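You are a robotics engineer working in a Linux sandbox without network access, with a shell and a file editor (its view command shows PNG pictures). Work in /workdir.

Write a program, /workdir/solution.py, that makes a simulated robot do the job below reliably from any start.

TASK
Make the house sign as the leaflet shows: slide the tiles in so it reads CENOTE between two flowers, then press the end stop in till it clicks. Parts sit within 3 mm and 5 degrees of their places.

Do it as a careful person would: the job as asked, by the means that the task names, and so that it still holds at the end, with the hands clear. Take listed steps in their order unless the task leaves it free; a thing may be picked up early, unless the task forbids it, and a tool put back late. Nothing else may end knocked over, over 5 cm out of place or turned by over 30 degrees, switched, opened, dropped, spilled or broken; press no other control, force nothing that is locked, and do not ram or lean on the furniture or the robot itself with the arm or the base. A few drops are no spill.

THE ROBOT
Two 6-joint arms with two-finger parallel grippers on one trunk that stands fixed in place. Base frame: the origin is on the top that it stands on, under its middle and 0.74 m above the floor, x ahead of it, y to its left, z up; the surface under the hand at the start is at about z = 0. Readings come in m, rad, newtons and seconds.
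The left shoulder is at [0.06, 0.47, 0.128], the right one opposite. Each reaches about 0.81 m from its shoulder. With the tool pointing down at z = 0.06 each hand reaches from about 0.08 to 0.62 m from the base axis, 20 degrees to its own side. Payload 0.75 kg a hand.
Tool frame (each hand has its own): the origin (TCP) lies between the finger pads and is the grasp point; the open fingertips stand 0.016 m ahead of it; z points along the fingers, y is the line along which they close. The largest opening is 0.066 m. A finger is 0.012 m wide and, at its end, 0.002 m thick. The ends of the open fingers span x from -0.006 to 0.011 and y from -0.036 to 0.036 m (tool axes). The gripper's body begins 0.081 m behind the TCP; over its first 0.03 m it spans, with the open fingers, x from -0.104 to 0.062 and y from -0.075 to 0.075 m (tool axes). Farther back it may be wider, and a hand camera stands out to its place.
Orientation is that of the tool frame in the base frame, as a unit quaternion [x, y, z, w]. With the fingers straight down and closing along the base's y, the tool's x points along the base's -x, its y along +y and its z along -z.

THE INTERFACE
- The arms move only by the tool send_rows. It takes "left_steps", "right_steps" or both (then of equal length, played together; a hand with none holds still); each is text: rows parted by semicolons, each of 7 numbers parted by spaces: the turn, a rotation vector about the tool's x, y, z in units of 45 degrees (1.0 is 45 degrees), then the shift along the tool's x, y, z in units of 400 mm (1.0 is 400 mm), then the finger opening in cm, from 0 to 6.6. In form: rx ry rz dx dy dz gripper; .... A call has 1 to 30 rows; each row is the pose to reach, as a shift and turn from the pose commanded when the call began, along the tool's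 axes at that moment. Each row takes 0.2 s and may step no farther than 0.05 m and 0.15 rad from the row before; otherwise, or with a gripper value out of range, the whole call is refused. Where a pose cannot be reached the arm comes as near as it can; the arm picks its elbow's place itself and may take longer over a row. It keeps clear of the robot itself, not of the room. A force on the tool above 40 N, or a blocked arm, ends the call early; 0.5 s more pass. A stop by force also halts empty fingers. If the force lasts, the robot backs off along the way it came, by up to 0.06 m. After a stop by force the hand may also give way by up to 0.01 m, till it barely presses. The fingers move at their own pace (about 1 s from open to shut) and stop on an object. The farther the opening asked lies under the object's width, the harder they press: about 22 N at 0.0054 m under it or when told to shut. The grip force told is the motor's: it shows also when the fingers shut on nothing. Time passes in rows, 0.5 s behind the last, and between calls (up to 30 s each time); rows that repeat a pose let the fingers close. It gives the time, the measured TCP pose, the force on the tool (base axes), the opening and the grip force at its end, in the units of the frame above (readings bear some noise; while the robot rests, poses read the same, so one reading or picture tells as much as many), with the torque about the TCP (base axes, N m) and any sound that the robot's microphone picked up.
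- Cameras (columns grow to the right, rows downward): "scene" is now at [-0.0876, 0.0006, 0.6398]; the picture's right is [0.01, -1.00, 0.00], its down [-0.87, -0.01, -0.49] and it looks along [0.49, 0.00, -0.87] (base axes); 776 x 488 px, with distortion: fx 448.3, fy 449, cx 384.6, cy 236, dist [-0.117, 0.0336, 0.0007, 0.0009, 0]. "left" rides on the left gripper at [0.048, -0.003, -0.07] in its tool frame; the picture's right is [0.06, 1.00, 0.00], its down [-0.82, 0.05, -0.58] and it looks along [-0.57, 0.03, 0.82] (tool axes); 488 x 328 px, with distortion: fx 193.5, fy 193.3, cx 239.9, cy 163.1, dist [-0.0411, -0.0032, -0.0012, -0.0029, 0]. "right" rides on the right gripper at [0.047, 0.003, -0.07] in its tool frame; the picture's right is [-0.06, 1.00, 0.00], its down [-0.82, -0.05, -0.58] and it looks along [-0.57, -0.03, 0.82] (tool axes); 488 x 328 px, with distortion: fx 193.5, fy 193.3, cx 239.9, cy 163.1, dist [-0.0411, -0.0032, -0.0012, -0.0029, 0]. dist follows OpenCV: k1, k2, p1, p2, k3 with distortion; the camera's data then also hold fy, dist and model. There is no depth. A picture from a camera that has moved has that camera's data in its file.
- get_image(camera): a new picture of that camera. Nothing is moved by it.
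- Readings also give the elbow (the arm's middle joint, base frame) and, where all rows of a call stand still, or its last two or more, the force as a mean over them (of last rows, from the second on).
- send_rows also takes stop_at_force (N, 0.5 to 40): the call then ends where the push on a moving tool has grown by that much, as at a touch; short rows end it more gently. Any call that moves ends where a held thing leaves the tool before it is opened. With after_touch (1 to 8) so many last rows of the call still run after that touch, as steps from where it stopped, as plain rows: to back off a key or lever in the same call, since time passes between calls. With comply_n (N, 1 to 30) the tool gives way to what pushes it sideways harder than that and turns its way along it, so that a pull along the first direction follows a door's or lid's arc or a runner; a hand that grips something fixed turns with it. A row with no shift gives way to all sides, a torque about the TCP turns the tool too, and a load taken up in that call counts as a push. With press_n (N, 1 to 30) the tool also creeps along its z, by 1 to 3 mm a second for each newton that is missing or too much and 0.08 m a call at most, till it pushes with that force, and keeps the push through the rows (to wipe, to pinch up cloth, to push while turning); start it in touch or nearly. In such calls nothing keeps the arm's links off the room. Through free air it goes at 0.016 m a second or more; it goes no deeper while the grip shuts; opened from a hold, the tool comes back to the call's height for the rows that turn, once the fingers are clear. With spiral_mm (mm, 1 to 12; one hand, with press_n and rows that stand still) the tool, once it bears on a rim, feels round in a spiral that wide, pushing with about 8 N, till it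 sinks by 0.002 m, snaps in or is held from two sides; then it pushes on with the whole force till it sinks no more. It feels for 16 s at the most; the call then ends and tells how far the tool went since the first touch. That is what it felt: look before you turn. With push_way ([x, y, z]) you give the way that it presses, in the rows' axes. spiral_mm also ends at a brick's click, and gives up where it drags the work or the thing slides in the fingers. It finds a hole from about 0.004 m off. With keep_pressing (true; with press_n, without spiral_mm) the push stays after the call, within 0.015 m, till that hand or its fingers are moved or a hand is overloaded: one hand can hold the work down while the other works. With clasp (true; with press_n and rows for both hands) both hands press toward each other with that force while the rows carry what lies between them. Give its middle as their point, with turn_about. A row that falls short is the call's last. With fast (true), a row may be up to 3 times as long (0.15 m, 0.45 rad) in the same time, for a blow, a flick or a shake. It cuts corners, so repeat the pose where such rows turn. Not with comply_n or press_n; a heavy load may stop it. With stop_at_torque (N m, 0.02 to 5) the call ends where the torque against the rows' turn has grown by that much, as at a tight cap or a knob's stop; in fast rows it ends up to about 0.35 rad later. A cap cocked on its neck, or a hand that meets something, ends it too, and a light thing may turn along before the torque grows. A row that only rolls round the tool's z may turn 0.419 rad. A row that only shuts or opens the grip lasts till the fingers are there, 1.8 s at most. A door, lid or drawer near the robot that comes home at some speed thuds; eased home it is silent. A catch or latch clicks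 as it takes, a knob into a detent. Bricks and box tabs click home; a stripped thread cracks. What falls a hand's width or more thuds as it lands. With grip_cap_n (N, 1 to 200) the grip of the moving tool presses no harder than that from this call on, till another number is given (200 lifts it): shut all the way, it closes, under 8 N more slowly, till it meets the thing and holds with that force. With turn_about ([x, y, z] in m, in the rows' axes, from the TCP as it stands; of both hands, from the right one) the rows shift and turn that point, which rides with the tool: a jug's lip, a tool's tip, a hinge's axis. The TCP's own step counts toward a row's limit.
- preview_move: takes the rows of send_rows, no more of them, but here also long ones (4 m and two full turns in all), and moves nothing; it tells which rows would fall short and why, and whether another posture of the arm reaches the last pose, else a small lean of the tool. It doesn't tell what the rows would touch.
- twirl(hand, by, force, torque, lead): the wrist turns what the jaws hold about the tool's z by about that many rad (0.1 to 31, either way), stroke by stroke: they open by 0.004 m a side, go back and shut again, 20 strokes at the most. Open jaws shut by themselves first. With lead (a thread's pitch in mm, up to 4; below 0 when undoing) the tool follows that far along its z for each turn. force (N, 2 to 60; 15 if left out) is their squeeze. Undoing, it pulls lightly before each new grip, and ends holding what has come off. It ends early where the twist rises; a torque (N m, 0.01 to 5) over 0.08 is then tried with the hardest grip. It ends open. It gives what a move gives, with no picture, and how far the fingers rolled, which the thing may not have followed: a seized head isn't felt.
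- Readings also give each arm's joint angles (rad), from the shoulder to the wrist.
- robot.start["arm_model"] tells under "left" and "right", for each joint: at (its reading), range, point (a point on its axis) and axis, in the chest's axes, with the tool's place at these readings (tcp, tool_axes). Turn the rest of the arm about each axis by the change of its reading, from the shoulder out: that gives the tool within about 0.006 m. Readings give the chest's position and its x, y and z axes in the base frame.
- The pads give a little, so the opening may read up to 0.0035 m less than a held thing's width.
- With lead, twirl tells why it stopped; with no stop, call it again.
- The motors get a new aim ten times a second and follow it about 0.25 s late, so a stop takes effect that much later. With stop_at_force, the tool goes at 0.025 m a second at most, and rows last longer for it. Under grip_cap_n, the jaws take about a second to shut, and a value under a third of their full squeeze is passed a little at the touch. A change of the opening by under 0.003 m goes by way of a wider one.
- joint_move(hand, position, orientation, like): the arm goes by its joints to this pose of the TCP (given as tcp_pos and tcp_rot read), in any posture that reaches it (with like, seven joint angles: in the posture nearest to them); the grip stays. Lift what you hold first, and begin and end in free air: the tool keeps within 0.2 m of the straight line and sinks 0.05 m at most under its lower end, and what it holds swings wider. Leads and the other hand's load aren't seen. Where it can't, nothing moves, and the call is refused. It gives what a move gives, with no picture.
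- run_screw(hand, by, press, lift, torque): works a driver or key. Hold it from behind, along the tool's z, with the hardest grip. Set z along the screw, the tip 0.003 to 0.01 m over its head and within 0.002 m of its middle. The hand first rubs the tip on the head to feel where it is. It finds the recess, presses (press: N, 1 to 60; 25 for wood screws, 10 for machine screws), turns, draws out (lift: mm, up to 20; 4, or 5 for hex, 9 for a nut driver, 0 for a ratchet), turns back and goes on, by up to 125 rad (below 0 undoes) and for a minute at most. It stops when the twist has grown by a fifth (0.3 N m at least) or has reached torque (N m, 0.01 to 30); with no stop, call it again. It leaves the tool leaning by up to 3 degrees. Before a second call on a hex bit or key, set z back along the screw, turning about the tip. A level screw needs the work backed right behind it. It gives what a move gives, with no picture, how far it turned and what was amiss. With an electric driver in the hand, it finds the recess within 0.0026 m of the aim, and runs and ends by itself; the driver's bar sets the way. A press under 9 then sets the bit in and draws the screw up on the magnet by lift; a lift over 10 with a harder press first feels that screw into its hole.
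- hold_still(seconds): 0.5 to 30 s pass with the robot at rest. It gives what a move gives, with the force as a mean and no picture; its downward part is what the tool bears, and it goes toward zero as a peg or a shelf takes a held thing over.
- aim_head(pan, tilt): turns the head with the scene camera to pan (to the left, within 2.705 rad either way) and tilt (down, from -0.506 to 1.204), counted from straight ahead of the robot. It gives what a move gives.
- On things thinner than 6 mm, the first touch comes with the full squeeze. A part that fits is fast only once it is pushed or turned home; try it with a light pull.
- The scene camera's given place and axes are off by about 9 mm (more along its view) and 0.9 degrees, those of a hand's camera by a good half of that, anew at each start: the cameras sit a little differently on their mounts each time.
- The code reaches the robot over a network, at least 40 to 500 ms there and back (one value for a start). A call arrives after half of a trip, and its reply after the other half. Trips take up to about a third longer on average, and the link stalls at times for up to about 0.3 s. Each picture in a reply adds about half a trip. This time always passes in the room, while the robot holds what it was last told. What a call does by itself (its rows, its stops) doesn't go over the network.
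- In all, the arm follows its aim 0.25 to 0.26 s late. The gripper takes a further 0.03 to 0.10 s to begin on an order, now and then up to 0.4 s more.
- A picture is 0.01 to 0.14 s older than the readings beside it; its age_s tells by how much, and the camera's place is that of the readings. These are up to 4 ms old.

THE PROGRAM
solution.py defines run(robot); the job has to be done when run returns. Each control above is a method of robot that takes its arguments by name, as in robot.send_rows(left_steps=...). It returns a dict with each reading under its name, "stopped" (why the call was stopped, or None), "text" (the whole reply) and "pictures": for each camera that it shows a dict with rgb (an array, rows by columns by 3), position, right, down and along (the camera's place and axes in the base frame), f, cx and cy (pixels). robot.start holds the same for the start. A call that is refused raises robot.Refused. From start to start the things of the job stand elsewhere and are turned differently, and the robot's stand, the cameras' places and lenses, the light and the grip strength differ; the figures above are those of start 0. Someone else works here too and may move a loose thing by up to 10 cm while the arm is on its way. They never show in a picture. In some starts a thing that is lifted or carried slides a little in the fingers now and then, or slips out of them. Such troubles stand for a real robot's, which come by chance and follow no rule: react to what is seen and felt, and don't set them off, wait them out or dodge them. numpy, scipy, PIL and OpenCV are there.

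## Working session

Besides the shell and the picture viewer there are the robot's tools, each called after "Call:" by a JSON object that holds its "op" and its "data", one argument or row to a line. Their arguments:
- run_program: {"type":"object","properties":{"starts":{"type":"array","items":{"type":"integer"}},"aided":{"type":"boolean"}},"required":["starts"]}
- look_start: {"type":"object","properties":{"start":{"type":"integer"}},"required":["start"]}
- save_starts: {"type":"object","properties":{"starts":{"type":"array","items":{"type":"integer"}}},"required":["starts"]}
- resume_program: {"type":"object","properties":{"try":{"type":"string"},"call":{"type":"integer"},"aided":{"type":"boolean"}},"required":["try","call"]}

Start 0 reads:
time_s: 0.0
left_tcp_pos: [0.2988, 0.2933, 0.3145]
left_tcp_rot: [0.001, 1.0, 0.003, -0.003]
left_force: [-0.7, 0.1, -0.2]
left_moment: [-0.05, -0.05, 0.0]
left_finger_gap: 0.066
left_gripper_force: 0.1
left_joint angles: [0.637, -0.164, 0.0, 1.463, -0.002, 1.854, 0.635]
left_elbow: [0.0657, 0.461, 0.4358]
right_tcp_pos: [0.29, -0.0042, 0.2139]
right_tcp_rot: [0.0, 1.0, -0.006, -0.003]
right_force: [-0.2, 1.5, 0.3]
right_moment: [0.0, 0.02, 0.0]
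right_finger_gap: 0.0659
right_gripper_force: 0.0
right_joint angles: [1.114, 0.691, 0.0, 0.567, 0.0, 1.897, 1.112]
right_elbow: [0.1664, -0.2593, 0.3202]
chest position: [-0.0002, 0.0, 0.1281]
chest axes: [[1.0, -0.0002, 0.0], [0.0002, 1.0, 0.0], [0.0, 0.0, 1.0]]
head pan, tilt: [0.009, 1.056]
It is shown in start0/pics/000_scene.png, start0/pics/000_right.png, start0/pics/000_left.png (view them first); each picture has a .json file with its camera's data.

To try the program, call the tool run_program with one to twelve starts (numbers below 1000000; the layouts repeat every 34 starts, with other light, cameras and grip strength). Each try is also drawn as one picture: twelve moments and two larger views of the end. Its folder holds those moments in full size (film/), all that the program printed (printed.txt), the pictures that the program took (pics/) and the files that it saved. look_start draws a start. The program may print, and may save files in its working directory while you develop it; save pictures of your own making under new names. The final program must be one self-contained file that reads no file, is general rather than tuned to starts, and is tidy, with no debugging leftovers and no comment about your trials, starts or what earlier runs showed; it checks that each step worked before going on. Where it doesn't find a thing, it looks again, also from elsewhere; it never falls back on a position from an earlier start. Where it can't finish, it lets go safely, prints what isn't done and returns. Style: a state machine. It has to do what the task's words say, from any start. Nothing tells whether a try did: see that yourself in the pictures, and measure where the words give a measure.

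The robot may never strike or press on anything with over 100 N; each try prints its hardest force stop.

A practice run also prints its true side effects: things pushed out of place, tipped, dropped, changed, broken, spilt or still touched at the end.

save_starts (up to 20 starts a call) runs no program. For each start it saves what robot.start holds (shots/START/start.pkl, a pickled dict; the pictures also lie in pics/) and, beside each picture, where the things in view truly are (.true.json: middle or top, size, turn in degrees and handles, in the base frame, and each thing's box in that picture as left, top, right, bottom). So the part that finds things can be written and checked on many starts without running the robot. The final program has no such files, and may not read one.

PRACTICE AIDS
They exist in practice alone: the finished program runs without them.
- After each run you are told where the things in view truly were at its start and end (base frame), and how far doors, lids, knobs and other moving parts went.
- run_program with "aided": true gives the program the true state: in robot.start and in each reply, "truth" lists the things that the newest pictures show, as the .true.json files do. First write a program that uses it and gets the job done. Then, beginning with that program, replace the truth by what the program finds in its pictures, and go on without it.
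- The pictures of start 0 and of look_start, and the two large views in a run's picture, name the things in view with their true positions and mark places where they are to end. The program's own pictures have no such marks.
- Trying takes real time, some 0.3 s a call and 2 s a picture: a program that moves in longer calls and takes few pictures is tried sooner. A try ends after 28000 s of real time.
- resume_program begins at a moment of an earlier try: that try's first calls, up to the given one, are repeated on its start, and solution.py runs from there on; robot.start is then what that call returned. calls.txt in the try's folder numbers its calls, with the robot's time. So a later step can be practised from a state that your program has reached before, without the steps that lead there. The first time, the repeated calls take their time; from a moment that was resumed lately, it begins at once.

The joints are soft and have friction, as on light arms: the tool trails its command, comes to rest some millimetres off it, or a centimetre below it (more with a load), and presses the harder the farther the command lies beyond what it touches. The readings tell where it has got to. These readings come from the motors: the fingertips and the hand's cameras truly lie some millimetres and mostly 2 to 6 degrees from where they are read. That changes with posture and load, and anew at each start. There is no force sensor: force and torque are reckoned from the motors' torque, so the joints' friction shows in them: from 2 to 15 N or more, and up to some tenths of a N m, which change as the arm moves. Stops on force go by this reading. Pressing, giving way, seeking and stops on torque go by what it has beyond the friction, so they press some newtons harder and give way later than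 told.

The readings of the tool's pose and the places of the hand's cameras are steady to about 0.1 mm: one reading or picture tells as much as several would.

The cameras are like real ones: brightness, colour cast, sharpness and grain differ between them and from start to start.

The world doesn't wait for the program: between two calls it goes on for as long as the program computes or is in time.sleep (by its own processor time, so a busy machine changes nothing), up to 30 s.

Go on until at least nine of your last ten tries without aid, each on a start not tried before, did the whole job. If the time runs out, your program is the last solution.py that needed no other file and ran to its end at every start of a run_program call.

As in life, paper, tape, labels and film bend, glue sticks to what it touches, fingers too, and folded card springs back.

```bash
cd /workdir; ls -laR . | head -50; cat start0/pics/*.json; nproc; python3 -V; pip list 2>/dev/null
```

```text
.:
total 16
drwxr-xr-x  4 agent agent 4096 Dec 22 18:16 .
drwxr-xr-x 22 root  root  4096 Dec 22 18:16 ..
drwxr-xr-x  2 agent agent 4096 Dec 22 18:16 pics
drwxr-xr-x  3 agent agent 4096 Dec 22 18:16 start0

./pics:
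total 8
drwxr-xr-x 2 agent agent 4096 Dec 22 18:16 .
drwxr-xr-x 4 agent agent 4096 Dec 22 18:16 ..

./start0:
total 12
drwxr-xr-x 3 agent agent 4096 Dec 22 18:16 .
drwxr-xr-x 4 agent agent 4096 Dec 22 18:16 ..
drwxr-xr-x 2 agent agent 4096 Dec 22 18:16 pics

./start0/pics:
total 896
drwxr-xr-x 2 agent agent   4096 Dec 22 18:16 .
drwxr-xr-x 3 agent agent   4096 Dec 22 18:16 ..
-rw-r--r-- 1 agent agent    275 Jan  1  1970 000_left.json
-rw-r--r-- 1 agent agent 216059 Jan  1  1970 000_left.png
-rw-r--r-- 1 agent agent    279 Jan  1  1970 000_right.json
-rw-r--r-- 1 agent agent 218153 Jan  1  1970 000_right.png
-rw-r--r-- 1 agent agent    273 Jan  1  1970 000_scene.json
-rw-r--r-- 1 agent agent 455543 Jan  1  1970 000_scene.png
{"position": [0.2514, 0.2896, 0.3849], "right": [-0.057, 0.9984, 0.0079], "down": [0.8206, 0.0423, 0.57], "along": [0.5687, 0.039, -0.8216], "f": 193.5, "cx": 239.9, "cy": 163.1, "fy": 193.3, "dist": [-0.0411, -0.0032, -0.0012, -0.0029, 0], "model": "radial", "age_s": 0.019}{"position": [0.2433, 0.0002, 0.2848], "right": [0.061, 0.998, -0.0118], "down": [0.8194, -0.0433, 0.5715], "along": [0.5699, -0.0445, -0.8205], "f": 193.5, "cx": 239.9, "cy": 163.1, "fy": 193.3, "dist": [-0.0411, -0.0032, -0.0012, -0.0029, 0], "model": "radial", "age_s": 0.042}{"position": [-0.0876, 0.0006, 0.6398], "right": [0.0078, -1.0, 0.0], "down": [-0.8703, -0.0067, -0.4925], "along": [0.4925, 0.0038, -0.8703], "f": 448.3, "cx": 384.6, "cy": 236.0, "fy": 449.0, "dist": [-0.117, 0.0336, 0.0007, 0.0009, 0], "model": "radial", "age_s": 0.049}2
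Python 3.13.15
```

View /workdir/start0/pics/000_scene.png

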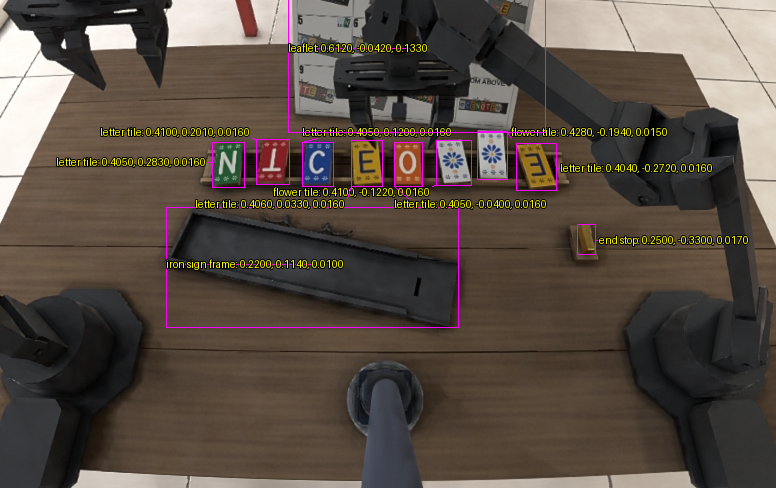

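View /workdir/start0/pics/000_right.png

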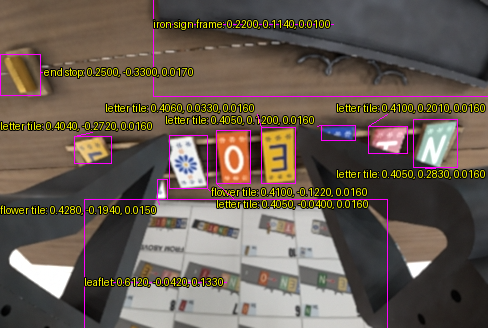

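View /workdir/start0/pics/000_left.png

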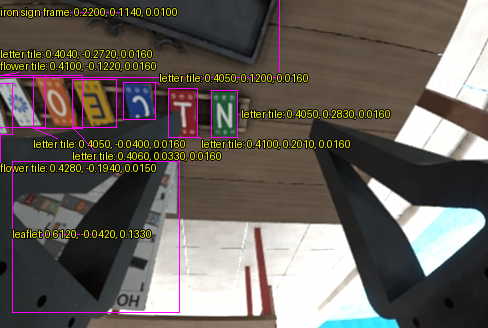

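Call:
{"op": "save_starts", "data": {
  "starts": [0,1,2,3,4,5,6,7,8,9,10,11,12,13,14,15,16,17,18,19]
}}

```text
shots/0: start.pkl, pics/000_scene.true.json, pics/000_right.true.json, pics/000_left.true.json
shots/1: start.pkl, pics/000_scene.true.json, pics/000_right.true.json, pics/000_left.true.json
shots/2: start.pkl, pics/000_scene.true.json, pics/000_right.true.json, pics/000_left.true.json
shots/3: start.pkl, pics/000_scene.true.json, pics/000_right.true.json, pics/000_left.true.json
shots/4: start.pkl, pics/000_scene.true.json, pics/000_right.true.json, pics/000_left.true.json
shots/5: start.pkl, pics/000_scene.true.json, pics/000_right.true.json, pics/000_left.true.json
shots/6: start.pkl, pics/000_scene.true.json, pics/000_right.true.json, pics/000_left.true.json
shots/7: start.pkl, pics/000_scene.true.json, pics/000_right.true.json, pics/000_left.true.json
shots/8: start.pkl, pics/000_scene.true.json, pics/000_right.true.json, pics/000_left.true.json
shots/9: start.pkl, pics/000_scene.true.json, pics/000_right.true.json, pics/000_left.true.json
shots/10: start.pkl, pics/000_scene.true.json, pics/000_right.true.json, pics/000_left.true.json
shots/11: start.pkl, pics/000_scene.true.json, pics/000_right.true.json, pics/000_left.true.json
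shots/12: start.pkl, pics/000_scene.true.json, pics/000_right.true.json, pics/000_left.true.json
shots/13: start.pkl, pics/000_scene.true.json, pics/000_right.true.json, pics/000_left.true.json
shots/14: start.pkl, pics/000_scene.true.json, pics/000_right.true.json, pics/000_left.true.json
shots/15: start.pkl, pics/000_scene.true.json, pics/000_right.true.json, pics/000_left.true.json
shots/16: start.pkl, pics/000_scene.true.json, pics/000_right.true.json, pics/000_left.true.json
shots/17: start.pkl, pics/000_scene.true.json, pics/000_right.true.json, pics/000_left.true.json
shots/18: start.pkl, pics/000_scene.true.json, pics/000_right.true.json, pics/000_left.true.json
shots/19: start.pkl, pics/000_scene.true.json, pics/000_right.true.json, pics/000_left.true.json
```

Call:
{"op": "look_start", "data": {
  "start": 1
}}

```text
time_s: 0.0
left_tcp_pos: [0.3212, 0.2681, 0.2889]
left_tcp_rot: [0.001, 1.0, 0.003, -0.004]
left_force: [0.6, 0.4, -0.3]
left_moment: [-0.02, -0.04, 0.01]
left_finger_gap: 0.0661
left_gripper_force: 0.1
left_joint angles: [0.658, -0.073, 0.0, 1.454, 0.002, 1.772, 0.654]
left_elbow: [0.0873, 0.4461, 0.4301]
right_tcp_pos: [0.2801, -0.0766, 0.2647]
right_tcp_rot: [0.0, 1.0, -0.005, -0.003]
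right_force: [-0.3, 0.5, 1.2]
right_moment: [-0.02, 0.06, -0.02]
right_finger_gap: 0.0659
right_gripper_force: 0.0
right_joint angles: [1.061, 0.368, 0.0, 0.939, 0.0, 1.847, 1.059]
right_elbow: [0.1381, -0.3254, 0.3853]
chest position: [-0.0001, 0.0, 0.128]
chest axes: [[1.0, -0.0002, 0.0], [0.0002, 1.0, 0.0], [0.0, 0.0, 1.0]]
head pan, tilt: [-0.037, 1.084]
pictures: runs/002_start1/pics/000_scene.png, runs/002_start1/pics/000_right.png, runs/002_start1/pics/000_left.png
```

```bash
cd /workdir; ls shots/0 shots/0/pics; cat shots/0/pics/000_scene.true.json; echo; python3 -c "
import pickle
d=pickle.load(open('shots/0/start.pkl','rb'))
for k,v in d.items():
    if k=='pictures':
        for c,p in v.items(): print(c,{a:(b if a!='rgb' else b.shape) for a,b in p.items()})
    else: print(k,repr(v))
"; python3 -c "import cv2,scipy,numpy;print(cv2.__version__,scipy.__version__,numpy.__version__)"; python3 -c "import matplotlib"; python3 -c "import torch"; which gcc; free -g
```

```text
shots/0:
pics
start.pkl

shots/0/pics:
000_left.json
000_left.png
000_left.true.json
000_right.json
000_right.png
000_right.true.json
000_scene.json
000_scene.png
000_scene.true.json
{"time_s": 0.0, "things": [{"name": "iron sign frame", "centre": [0.22, 0.114, 0.01], "size": [0.454, 0.133, 0.021], "yaw": -102.0, "tilt": 0, "foot_top_z": [0.0, 0.021], "box": [166, 207, 458, 327]}, {"name": "flower tile", "centre": [0.41, -0.122, 0.016], "size": [0.048, 0.095, 0.008], "yaw": -85.0, "tilt": 0, "foot_top_z": [0.012, 0.02], "box": [436, 140, 471, 185]}, {"name": "letter tile", "centre": [0.405, 0.12, 0.016], "size": [0.048, 0.095, 0.008], "yaw": -90.0, "tilt": 0, "foot_top_z": [0.012, 0.02], "box": [302, 142, 333, 186]}, {"name": "letter tile", "centre": [0.404, -0.272, 0.016], "size": [0.048, 0.095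, 0.008], "yaw": 97.0, "tilt": 0, "foot_top_z": [0.012, 0.02], "box": [516, 143, 556, 190]}, {"name": "letter tile", "centre": [0.405, 0.283, 0.016], "size": [0.048, 0.095, 0.008], "yaw": -85.0, "tilt": 0, "foot_top_z": [0.012, 0.02], "box": [212, 142, 244, 187]}, {"name": "letter tile", "centre": [0.405, -0.04, 0.016], "size": [0.048, 0.095, 0.008], "yaw": -90.0, "tilt": 0, "foot_top_z": [0.012, 0.02], "box": [394, 142, 422, 186]}, {"name": "letter tile", "centre": [0.41, 0.201, 0.016], "size": [0.048, 0.095, 0.008], "yaw": 91.0, "tilt": 0, "foot_top_z": [0.012, 0.02], "box": [256, 139, 289, 184]}, {"name": "letter tile", "centre": [0.406, 0.033, 0.016], "size": [0.048, 0.095, 0.008], "yaw": -85.0, "tilt": 0, "foot_top_z": [0.012, 0.02], "box": [351, 140, 382, 186]}, {"name": "flower tile", "centre": [0.428, -0.194, 0.015], "size": [0.048, 0.095, 0.008], "yaw": -90.0, "tilt": 14, "foot_top_z": [0.0, 0.03], "box": [477, 131, 507, 179]}, {"name": "end stop", "centre": [0.25, -0.33, 0.017], "size": [0.014, 0.048, 0.026], "yaw": -90.0, "tilt": 0, "foot_top_z": [0.004, 0.03], "box": [577, 224, 595, 254]}, {"name": "leaflet", "centre": [0.612, -0.042, 0.133], "size": [0.42, 0.193, 0.265], "yaw": -96.0, "tilt": 0, "foot_top_z": [0.0, 0.265], "box": [288, -32, 545, 132]}]}
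stopped None
text 'time_s: 0.0\nleft_tcp_pos: [0.2988, 0.2933, 0.3145]\nleft_tcp_rot: [0.001, 1.0, 0.003, -0.003]\nleft_force: [-0.7, 0.1, -0.2]\nleft_moment: [-0.05, -0.05, 0.0]\nleft_finger_gap: 0.066\nleft_gripper_force: 0.1\nleft_joint angles: [0.637, -0.164, 0.0, 1.463, -0.002, 1.854, 0.635]\nleft_elbow: [0.0657, 0.461, 0.4358]\nright_tcp_pos: [0.29, -0.0042, 0.2139]\nright_tcp_rot: [0.0, 1.0, -0.006, -0.003]\nright_force: [-0.2, 1.5, 0.3]\nright_moment: [0.0, 0.02, 0.0]\nright_finger_gap: 0.0659\nright_gripper_force: 0.0\nright_joint angles: [1.114, 0.691, 0.0, 0.567, 0.0, 1.897, 1.112]\nright_elbow: [0.1664, -0.2593, 0.3202]\nchest position: [-0.0002, 0.0, 0.1281]\nchest axes: [[1.0, -0.0002, 0.0], [0.0002, 1.0, 0.0], [0.0, 0.0, 1.0]]\nhead pan, tilt: [0.009, 1.056]'
time_s 0.0
left_tcp_pos [0.2988, 0.2933, 0.3145]
left_tcp_rot [0.001, 1.0, 0.003, -0.003]
left_force [-0.7, 0.1, -0.2]
left_moment [-0.05, -0.05, 0.0]
left_finger_gap 0.066
left_gripper_force 0.1
left_joint angles [0.637, -0.164, 0.0, 1.463, -0.002, 1.854, 0.635]
left_elbow [0.0657, 0.461, 0.4358]
right_tcp_pos [0.29, -0.0042, 0.2139]
right_tcp_rot [0.0, 1.0, -0.006, -0.003]
right_force [-0.2, 1.5, 0.3]
right_moment [0.0, 0.02, 0.0]
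right_finger_gap 0.0659
right_gripper_force 0.0
right_joint angles [1.114, 0.691, 0.0, 0.567, 0.0, 1.897, 1.112]
right_elbow [0.1664, -0.2593, 0.3202]
chest position [-0.0002, 0.0, 0.1281]
chest axes [[1.0, -0.0002, 0.0], [0.0002, 1.0, 0.0], [0.0, 0.0, 1.0]]
head pan, tilt [0.009, 1.056]
scene {'position': array([-8.760e-02,  6.000e-04,  6.398e-01]), 'right': array([ 0.0078, -1.    ,  0.    ]), 'down': array([-0.8703, -0.0067, -0.4925]), 'along': array([ 0.4925,  0.0038, -0.8703]), 'f': 448.3, 'cx': 384.6, 'cy': 236.0, 'fy': 449.0, 'dist': array([-0.117 ,  0.0336,  0.0007,  0.0009,  0.    ]), 'model': 'radial', 'age_s': 0.049, 'rgb': (488, 776, 3)}
right {'position': array([2.433e-01, 2.000e-04, 2.848e-01]), 'right': array([ 0.061 ,  0.998 , -0.0118]), 'down': array([ 0.8194, -0.0433,  0.5715]), 'along': array([ 0.5699, -0.0445, -0.8205]), 'f': 193.5, 'cx': 239.9, 'cy': 163.1, 'fy': 193.3, 'dist': array([-0.0411, -0.0032, -0.0012, -0.0029,  0.    ]), 'model': 'radial', 'age_s': 0.042, 'rgb': (328, 488, 3)}
left {'position': array([0.2514, 0.2896, 0.3849]), 'right': array([-0.057 ,  0.9984,  0.0079]), 'down': array([0.8206, 0.0423, 0.57  ]), 'along': array([ 0.5687,  0.039 , -0.8216]), 'f': 193.5, 'cx': 239.9, 'cy': 163.1, 'fy': 193.3, 'dist': array([-0.0411, -0.0032, -0.0012, -0.0029,  0.    ]), 'model': 'radial', 'age_s': 0.019, 'rgb': (328, 488, 3)}
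arm_model {'left': {'at': [0.63774, -0.16371, 0.0, 1.46241, -0.00105, 1.85267, 0.6353], 'range': [[-3.05433, 3.05433], [-1.81514, 1.22173], [0.0, 0.0], [0.03491, 3.10669], [-3.05433, 3.05433], [-1.8326, 2.19911], [-3.05433, 3.05433]], 'point': [[0.06, 0.47, -0.048], [0.06, 0.47, 0.0], [0.06, 0.47, 0.0], [0.0679, 0.4641, 0.3057], [0.2227, 0.3494, 0.3595], [0.3001, 0.2921, 0.3863], [0.2993, 0.2928, 0.2816]], 'axis': [[0.0, 0.0, -1.0], [0.5954, 0.8034, 0.0], [0.0, 0.0, 0.0], [0.5954, 0.8034, 0.0], [-0.7739, 0.5735, -0.2687], [0.5952, 0.8036, 0.0011], [0.0072, -0.0067, 1.0]], 'slides': [False, False, False, False, False, False, False], 'tcp': [0.2987, 0.2934, 0.1866], 'tool_axes': [[-1.0, 0.0014, 0.0064], [0.0014, 1.0, 0.0067], [-0.0064, 0.0067, -1.0]]}, 'right': {'at': [1.11282, 0.69098, 0.0, 0.56671, -0.00035, 1.8977, 1.11143], 'range': [[-3.05433, 3.05433], [-1.81514, 1.22173], [0.0, 0.0], [0.03491, 3.10669], [-3.05433, 3.05433], [-1.8326, 2.19911], [-3.05433, 3.05433]], 'point': [[0.06, -0.47, -0.048], [0.06, -0.47, 0.0], [0.06, -0.47, 0.0], [0.1648, -0.2574, 0.1933], [0.2489, -0.0867, 0.2549], [0.291, -0.0013, 0.2857], [0.2904, -0.0026, 0.181]], 'axis': [[0.0, 0.0, 1.0], [-0.897, 0.4421, 0.0], [0.0, 0.0, 0.0], [-0.897, 0.4421, 0.0], [0.4206, 0.8533, 0.3081], [-0.8969, 0.4422, -0.0003], [-0.0057, -0.0124, -0.9999]], 'slides': [False, False, False, False, False, False, False], 'tcp': [0.2899, -0.0038, 0.086], 'tool_axes': [[-1.0, -0.0004, 0.005], [-0.0005, 0.9999, -0.0124], [-0.0049, -0.0124, -0.9999]]}}
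4.12.0 1.16.1 2.3.5
               total        used        free      shared  buff/cache   available
Mem:               3           0           3           0           0           3
Swap:              0           0           0Traceback (most recent call last):
  File "<string>", line 1, in <module>
    import matplotlib
ModuleNotFoundError: No module named 'matplotlib'
Traceback (most recent call last):
  File "<string>", line 1, in <module>
    import torch
ModuleNotFoundError: No module named 'torch'
which: no gcc in (/usr/local/sbin:/usr/local/bin:/usr/sbin:/usr/bin:/sbin:/bin)
```

View /workdir/runs/002_start1/pics/000_scene.png

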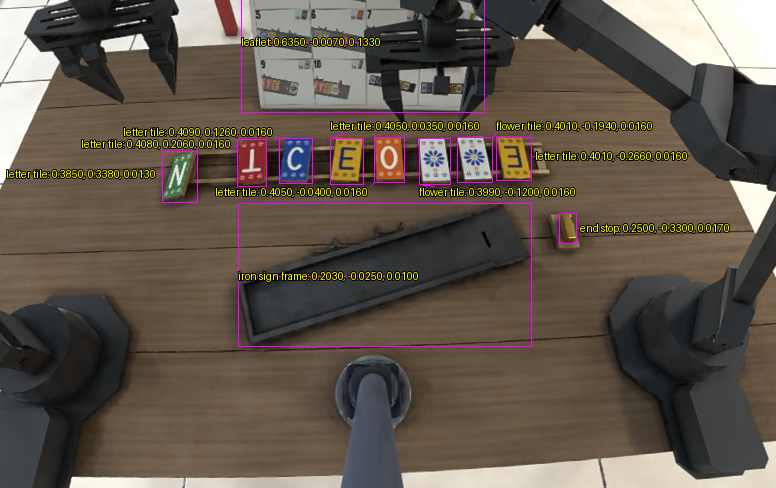

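Call:
{"op": "save_starts", "data": {
  "starts": [20,21,22,23,24,25,26,27,28,29,30,31,32,33,34,35,36,37,38,39]
}}

```text
shots/20: start.pkl, pics/000_scene.true.json, pics/000_right.true.json, pics/000_left.true.json
shots/21: start.pkl, pics/000_scene.true.json, pics/000_right.true.json, pics/000_left.true.json
shots/22: start.pkl, pics/000_scene.true.json, pics/000_right.true.json, pics/000_left.true.json
shots/23: start.pkl, pics/000_scene.true.json, pics/000_right.true.json, pics/000_left.true.json
shots/24: start.pkl, pics/000_scene.true.json, pics/000_right.true.json, pics/000_left.true.json
shots/25: start.pkl, pics/000_scene.true.json, pics/000_right.true.json, pics/000_left.true.json
shots/26: start.pkl, pics/000_scene.true.json, pics/000_right.true.json, pics/000_left.true.json
shots/27: start.pkl, pics/000_scene.true.json, pics/000_right.true.json, pics/000_left.true.json
shots/28: start.pkl, pics/000_scene.true.json, pics/000_right.true.json, pics/000_left.true.json
shots/29: start.pkl, pics/000_scene.true.json, pics/000_right.true.json, pics/000_left.true.json
shots/30: start.pkl, pics/000_scene.true.json, pics/000_right.true.json, pics/000_left.true.json
shots/31: start.pkl, pics/000_scene.true.json, pics/000_right.true.json, pics/000_left.true.json
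shots/32: start.pkl, pics/000_scene.true.json, pics/000_right.true.json, pics/000_left.true.json
shots/33: start.pkl, pics/000_scene.true.json, pics/000_right.true.json, pics/000_left.true.json
shots/34: start.pkl, pics/000_scene.true.json, pics/000_right.true.json, pics/000_left.true.json
shots/35: start.pkl, pics/000_scene.true.json, pics/000_right.true.json, pics/000_left.true.json
shots/36: start.pkl, pics/000_scene.true.json, pics/000_right.true.json, pics/000_left.true.json
shots/37: start.pkl, pics/000_scene.true.json, pics/000_right.true.json, pics/000_left.true.json
shots/38: start.pkl, pics/000_scene.true.json, pics/000_right.true.json, pics/000_left.true.json
shots/39: start.pkl, pics/000_scene.true.json, pics/000_right.true.json, pics/000_left.true.json
```

```bash
cd /workdir; mkdir -p v; cat > mont.py <<'E'
import cv2,numpy as np,sys
def mont(files,cols,out,scale=1.0,labels=None):
    ims=[cv2.imread(f) if isinstance(f,str) else f for f in files]
    ims=[cv2.resize(i,None,fx=scale,fy=scale,interpolation=cv2.INTER_AREA if scale<1 else cv2.INTER_CUBIC) for i in ims]
    h=max(i.shape[0] for i in ims);w=max(i.shape[1] for i in ims)
    rows=(len(ims)+cols-1)//cols
    M=np.zeros((rows*h,cols*w,3),np.uint8)
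    for k,i in enumerate(ims):
        i=i.copy()
        if labels: cv2.putText(i,str(labels[k]),(4,16),0,0.55,(0,255,255),2)
        M[k//cols*h:k//cols*h+i.shape[0],k%cols*w:k%cols*w+i.shape[1]]=i
    cv2.imwrite(out,M)
E
python3 -c "
from mont import *
for a in (0,12):
    r=range(a,a+12)
    mont([cv2.imread(f'shots/{s}/pics/000_scene.png')[:400] for s in r],3,f'v/m{a}.png',0.85,list(r))
"
python3 - <<'E'
import json
for s in range(20):
    t=json.load(open(f'/workdir/shots/{s}/pics/000_scene.true.json'))['things']
    print(s,' | '.join(f"{x['name'][:5]} {x['centre']} {x['yaw']:.0f}"+(f" T{x['tilt']}" if x['tilt'] else '') for x in t if 'tile' not in x['name'] or x['tilt'] or abs(x['centre'][0]-0.405)>0.012))
E
```

```text
0 iron  [0.22, 0.114, 0.01] -102 | flowe [0.428, -0.194, 0.015] -90 T14 | end s [0.25, -0.33, 0.017] -90 | leafl [0.612, -0.042, 0.133] -96
1 iron  [0.203, -0.025, 0.01] -74 | lette [0.385, 0.338, 0.013] -94 T23 | end s [0.25, -0.33, 0.017] -90 | leafl [0.635, -0.007, 0.133] -93
2 iron  [0.202, -0.064, 0.01] 97 | flowe [0.418, -0.167, 0.016] -91 T15 | lette [0.457, 0.064, 0.016] -90 | lette [0.432, -0.316, 0.015] 88 T14 | lette [0.322, 0.252, 0.004] -61 | lette [0.393, -0.099, 0.012] -86 T9 | lette [0.455, 0.15, 0.016] 90 | lette [0.463, -0.007, 0.016] -90 | flowe [0.452, -0.238, 0.016] -92 | end s [0.3, -0.38, 0.017] -90 | leafl [0.636, -0.144, 0.133] -89
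3 iron  [0.195, 0.04, 0.01] 73 | end s [0.25, -0.33, 0.017] -90 | leafl [0.6, 0.028, 0.133] -85
4 iron  [0.209, -0.076, 0.01] -101 | lette [0.399, 0.235, 0.014] -91 T26 | end s [0.323, -0.415, 0.013] -7 | leafl [0.598, -0.01, 0.133] -88
5 iron  [0.18, -0.007, 0.01] -102 | flowe [0.355, -0.117, 0.016] -90 | lette [0.356, 0.134, 0.016] -89 | lette [0.35, -0.312, 0.016] 92 | lette [0.355, 0.28, 0.016] -90 | lette [0.355, -0.04, 0.016] -90 | lette [0.355, 0.2, 0.016] 90 | lette [0.355, 0.04, 0.016] -90 | flowe [0.36, -0.239, 0.016] -90 | end s [0.265, -0.326, 0.013] 30 | leafl [0.532, 0.081, 0.133] -85
6 iron  [0.22, -0.093, 0.01] -104 | lette [0.273, 0.237, 0.004] -84 | end s [0.25, -0.38, 0.017] -90 | leafl [0.586, -0.02, 0.133] -92
7 iron  [0.21, -0.043, 0.01] -76 | flowe [0.456, -0.158, 0.016] -89 | lette [0.458, 0.072, 0.016] -90 | lette [0.455, -0.33, 0.016] 90 | lette [0.455, 0.215, 0.016] -88 | lette [0.458, -0.082, 0.016] -86 | lette [0.455, 0.15, 0.016] 90 | lette [0.45, -0.003, 0.016] -91 | flowe [0.455, -0.25, 0.016] -90 | end s [0.37, -0.387, 0.013] 20 | leafl [0.684, -0.015, 0.133] -89
8 iron  [0.181, 0.012, 0.01] 79 | flowe [0.461, -0.077, 0.012] -86 T10 | lette [0.324, 0.387, 0.01] -93 T8 | flowe [0.445, -0.148, 0.015] -87 T14 | end s [0.302, -0.27, 0.015] -76 T7 | leafl [0.639, -0.026, 0.133] -88
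9 iron  [0.211, -0.066, 0.01] -91 | flowe [0.358, -0.23, 0.016] -97 | lette [0.357, 0.014, 0.016] -96 | lette [0.355, -0.38, 0.016] 90 | lette [0.352, 0.188, 0.016] -78 | lette [0.349, -0.128, 0.016] -88 | lette [0.355, 0.104, 0.016] 83 | lette [0.361, -0.057, 0.016] -90 | flowe [0.352, -0.31, 0.016] -93 | end s [0.195, -0.362, 0.013] 162 | leafl [0.556, -0.099, 0.133] -85
10 iron  [0.224, -0.091, 0.01] 64 | flowe [0.458, -0.174, 0.016] -96 | lette [0.447, 0.057, 0.016] -88 | lette [0.456, -0.337, 0.016] 86 | lette [0.449, 0.239, 0.016] -88 | lette [0.447, -0.077, 0.016] -90 | lette [0.459, 0.167, 0.016] 94 | lette [0.455, -0.01, 0.016] -90 | flowe [0.459, -0.266, 0.016] -92 | end s [0.355, -0.391, 0.007] 158 T90 | leafl [0.667, -0.031, 0.133] -97
11 iron  [0.24, -0.122, 0.01] -96 | lette [0.287, 0.269, 0.004] -69 | lette [0.32, 0.164, 0.004] 92 | end s [0.303, -0.483, 0.013] -38 | leafl [0.605, -0.209, 0.133] -95
12 iron  [0.224, -0.12, 0.01] -78 | lette [0.364, -0.43, 0.015] 89 T14 | lette [0.287, 0.268, 0.004] -81 | end s [0.25, -0.43, 0.017] -90 | leafl [0.574, -0.073, 0.133] -92
13 iron  [0.201, -0.057, 0.01] -77 | flowe [0.461, -0.179, 0.016] -87 | lette [0.453, 0.058, 0.016] -90 | lette [0.458, -0.325, 0.016] 92 | lette [0.456, 0.22, 0.016] -87 | lette [0.455, -0.085, 0.016] -79 | lette [0.387, 0.129, 0.011] 85 T9 | lette [0.455, -0.01, 0.016] -90 | flowe [0.455, -0.25, 0.016] -90 | end s [0.3, -0.38, 0.017] -90 | leafl [0.649, -0.105, 0.133] -92
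14 iron  [0.209, -0.109, 0.01] 112 | flowe [0.455, -0.17, 0.016] -90 | lette [0.455, 0.07, 0.016] -90 | lette [0.458, -0.329, 0.016] 88 | lette [0.455, 0.23, 0.016] -90 | lette [0.455, -0.09, 0.016] -90 | lette [0.454, 0.147, 0.016] 98 | lette [0.456, -0.025, 0.016] -89 | flowe [0.454, -0.251, 0.016] -97 | end s [0.37, -0.447, 0.013] 60 | leafl [0.618, 0.004, 0.133] -90
15 iron  [0.235, -0.177, 0.01] 100 | lette [0.276, 0.176, 0.004] -71 | end s [0.341, -0.49, 0.013] 105 | leafl [0.628, -0.106, 0.133] -87
16 iron  [0.158, -0.099, 0.01] -88 | lette [0.31, 0.257, 0.004] -61 | end s [0.296, -0.334, 0.013] 40 | leafl [0.593, -0.175, 0.133] -88
17 iron  [0.168, -0.013, 0.01] -101 | flowe [0.358, -0.131, 0.016] -86 | lette [0.353, 0.119, 0.016] -89 | lette [0.355, -0.28, 0.016] 90 | lette [0.251, 0.327, 0.004] -105 | lette [0.357, -0.057, 0.016] -95 | lette [0.356, 0.207, 0.016] 93 | lette [0.351, 0.039, 0.016] -85 | flowe [0.358, -0.208, 0.016] -89 | end s [0.324, -0.359, 0.007] -108 T90 | leafl [0.554, 0.107, 0.133] -92
18 iron  [0.17, -0.061, 0.01] 100 | flowe [0.394, -0.178, 0.012] -86 T10 | lette [0.457, 0.072, 0.016] -88 | lette [0.4, -0.324, 0.013] 93 T10 | lette [0.347, 0.276, 0.004] -106 | lette [0.453, -0.077, 0.016] -86 | lette [0.448, 0.143, 0.016] 89 | lette [0.447, 0.0, 0.016] -88 | flowe [0.367, -0.245, 0.004] -92 | end s [0.3, -0.38, 0.017] -90 | leafl [0.645, -0.097, 0.133] -96
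19 iron  [0.183, -0.05, 0.01] 98 | flowe [0.448, -0.168, 0.016] -93 | lette [0.451, 0.077, 0.016] -90 | lette [0.452, -0.331, 0.016] 91 | lette [0.4, 0.223, 0.013] -97 T10 | lette [0.455, -0.09, 0.016] -90 | lette [0.461, 0.142, 0.016] 89 | lette [0.433, -0.002, 0.015] -87 T13 | flowe [0.415, -0.253, 0.015] -89 T14 | end s [0.3, -0.38, 0.017] -90 | leafl [0.666, -0.087, 0.133] -95
```

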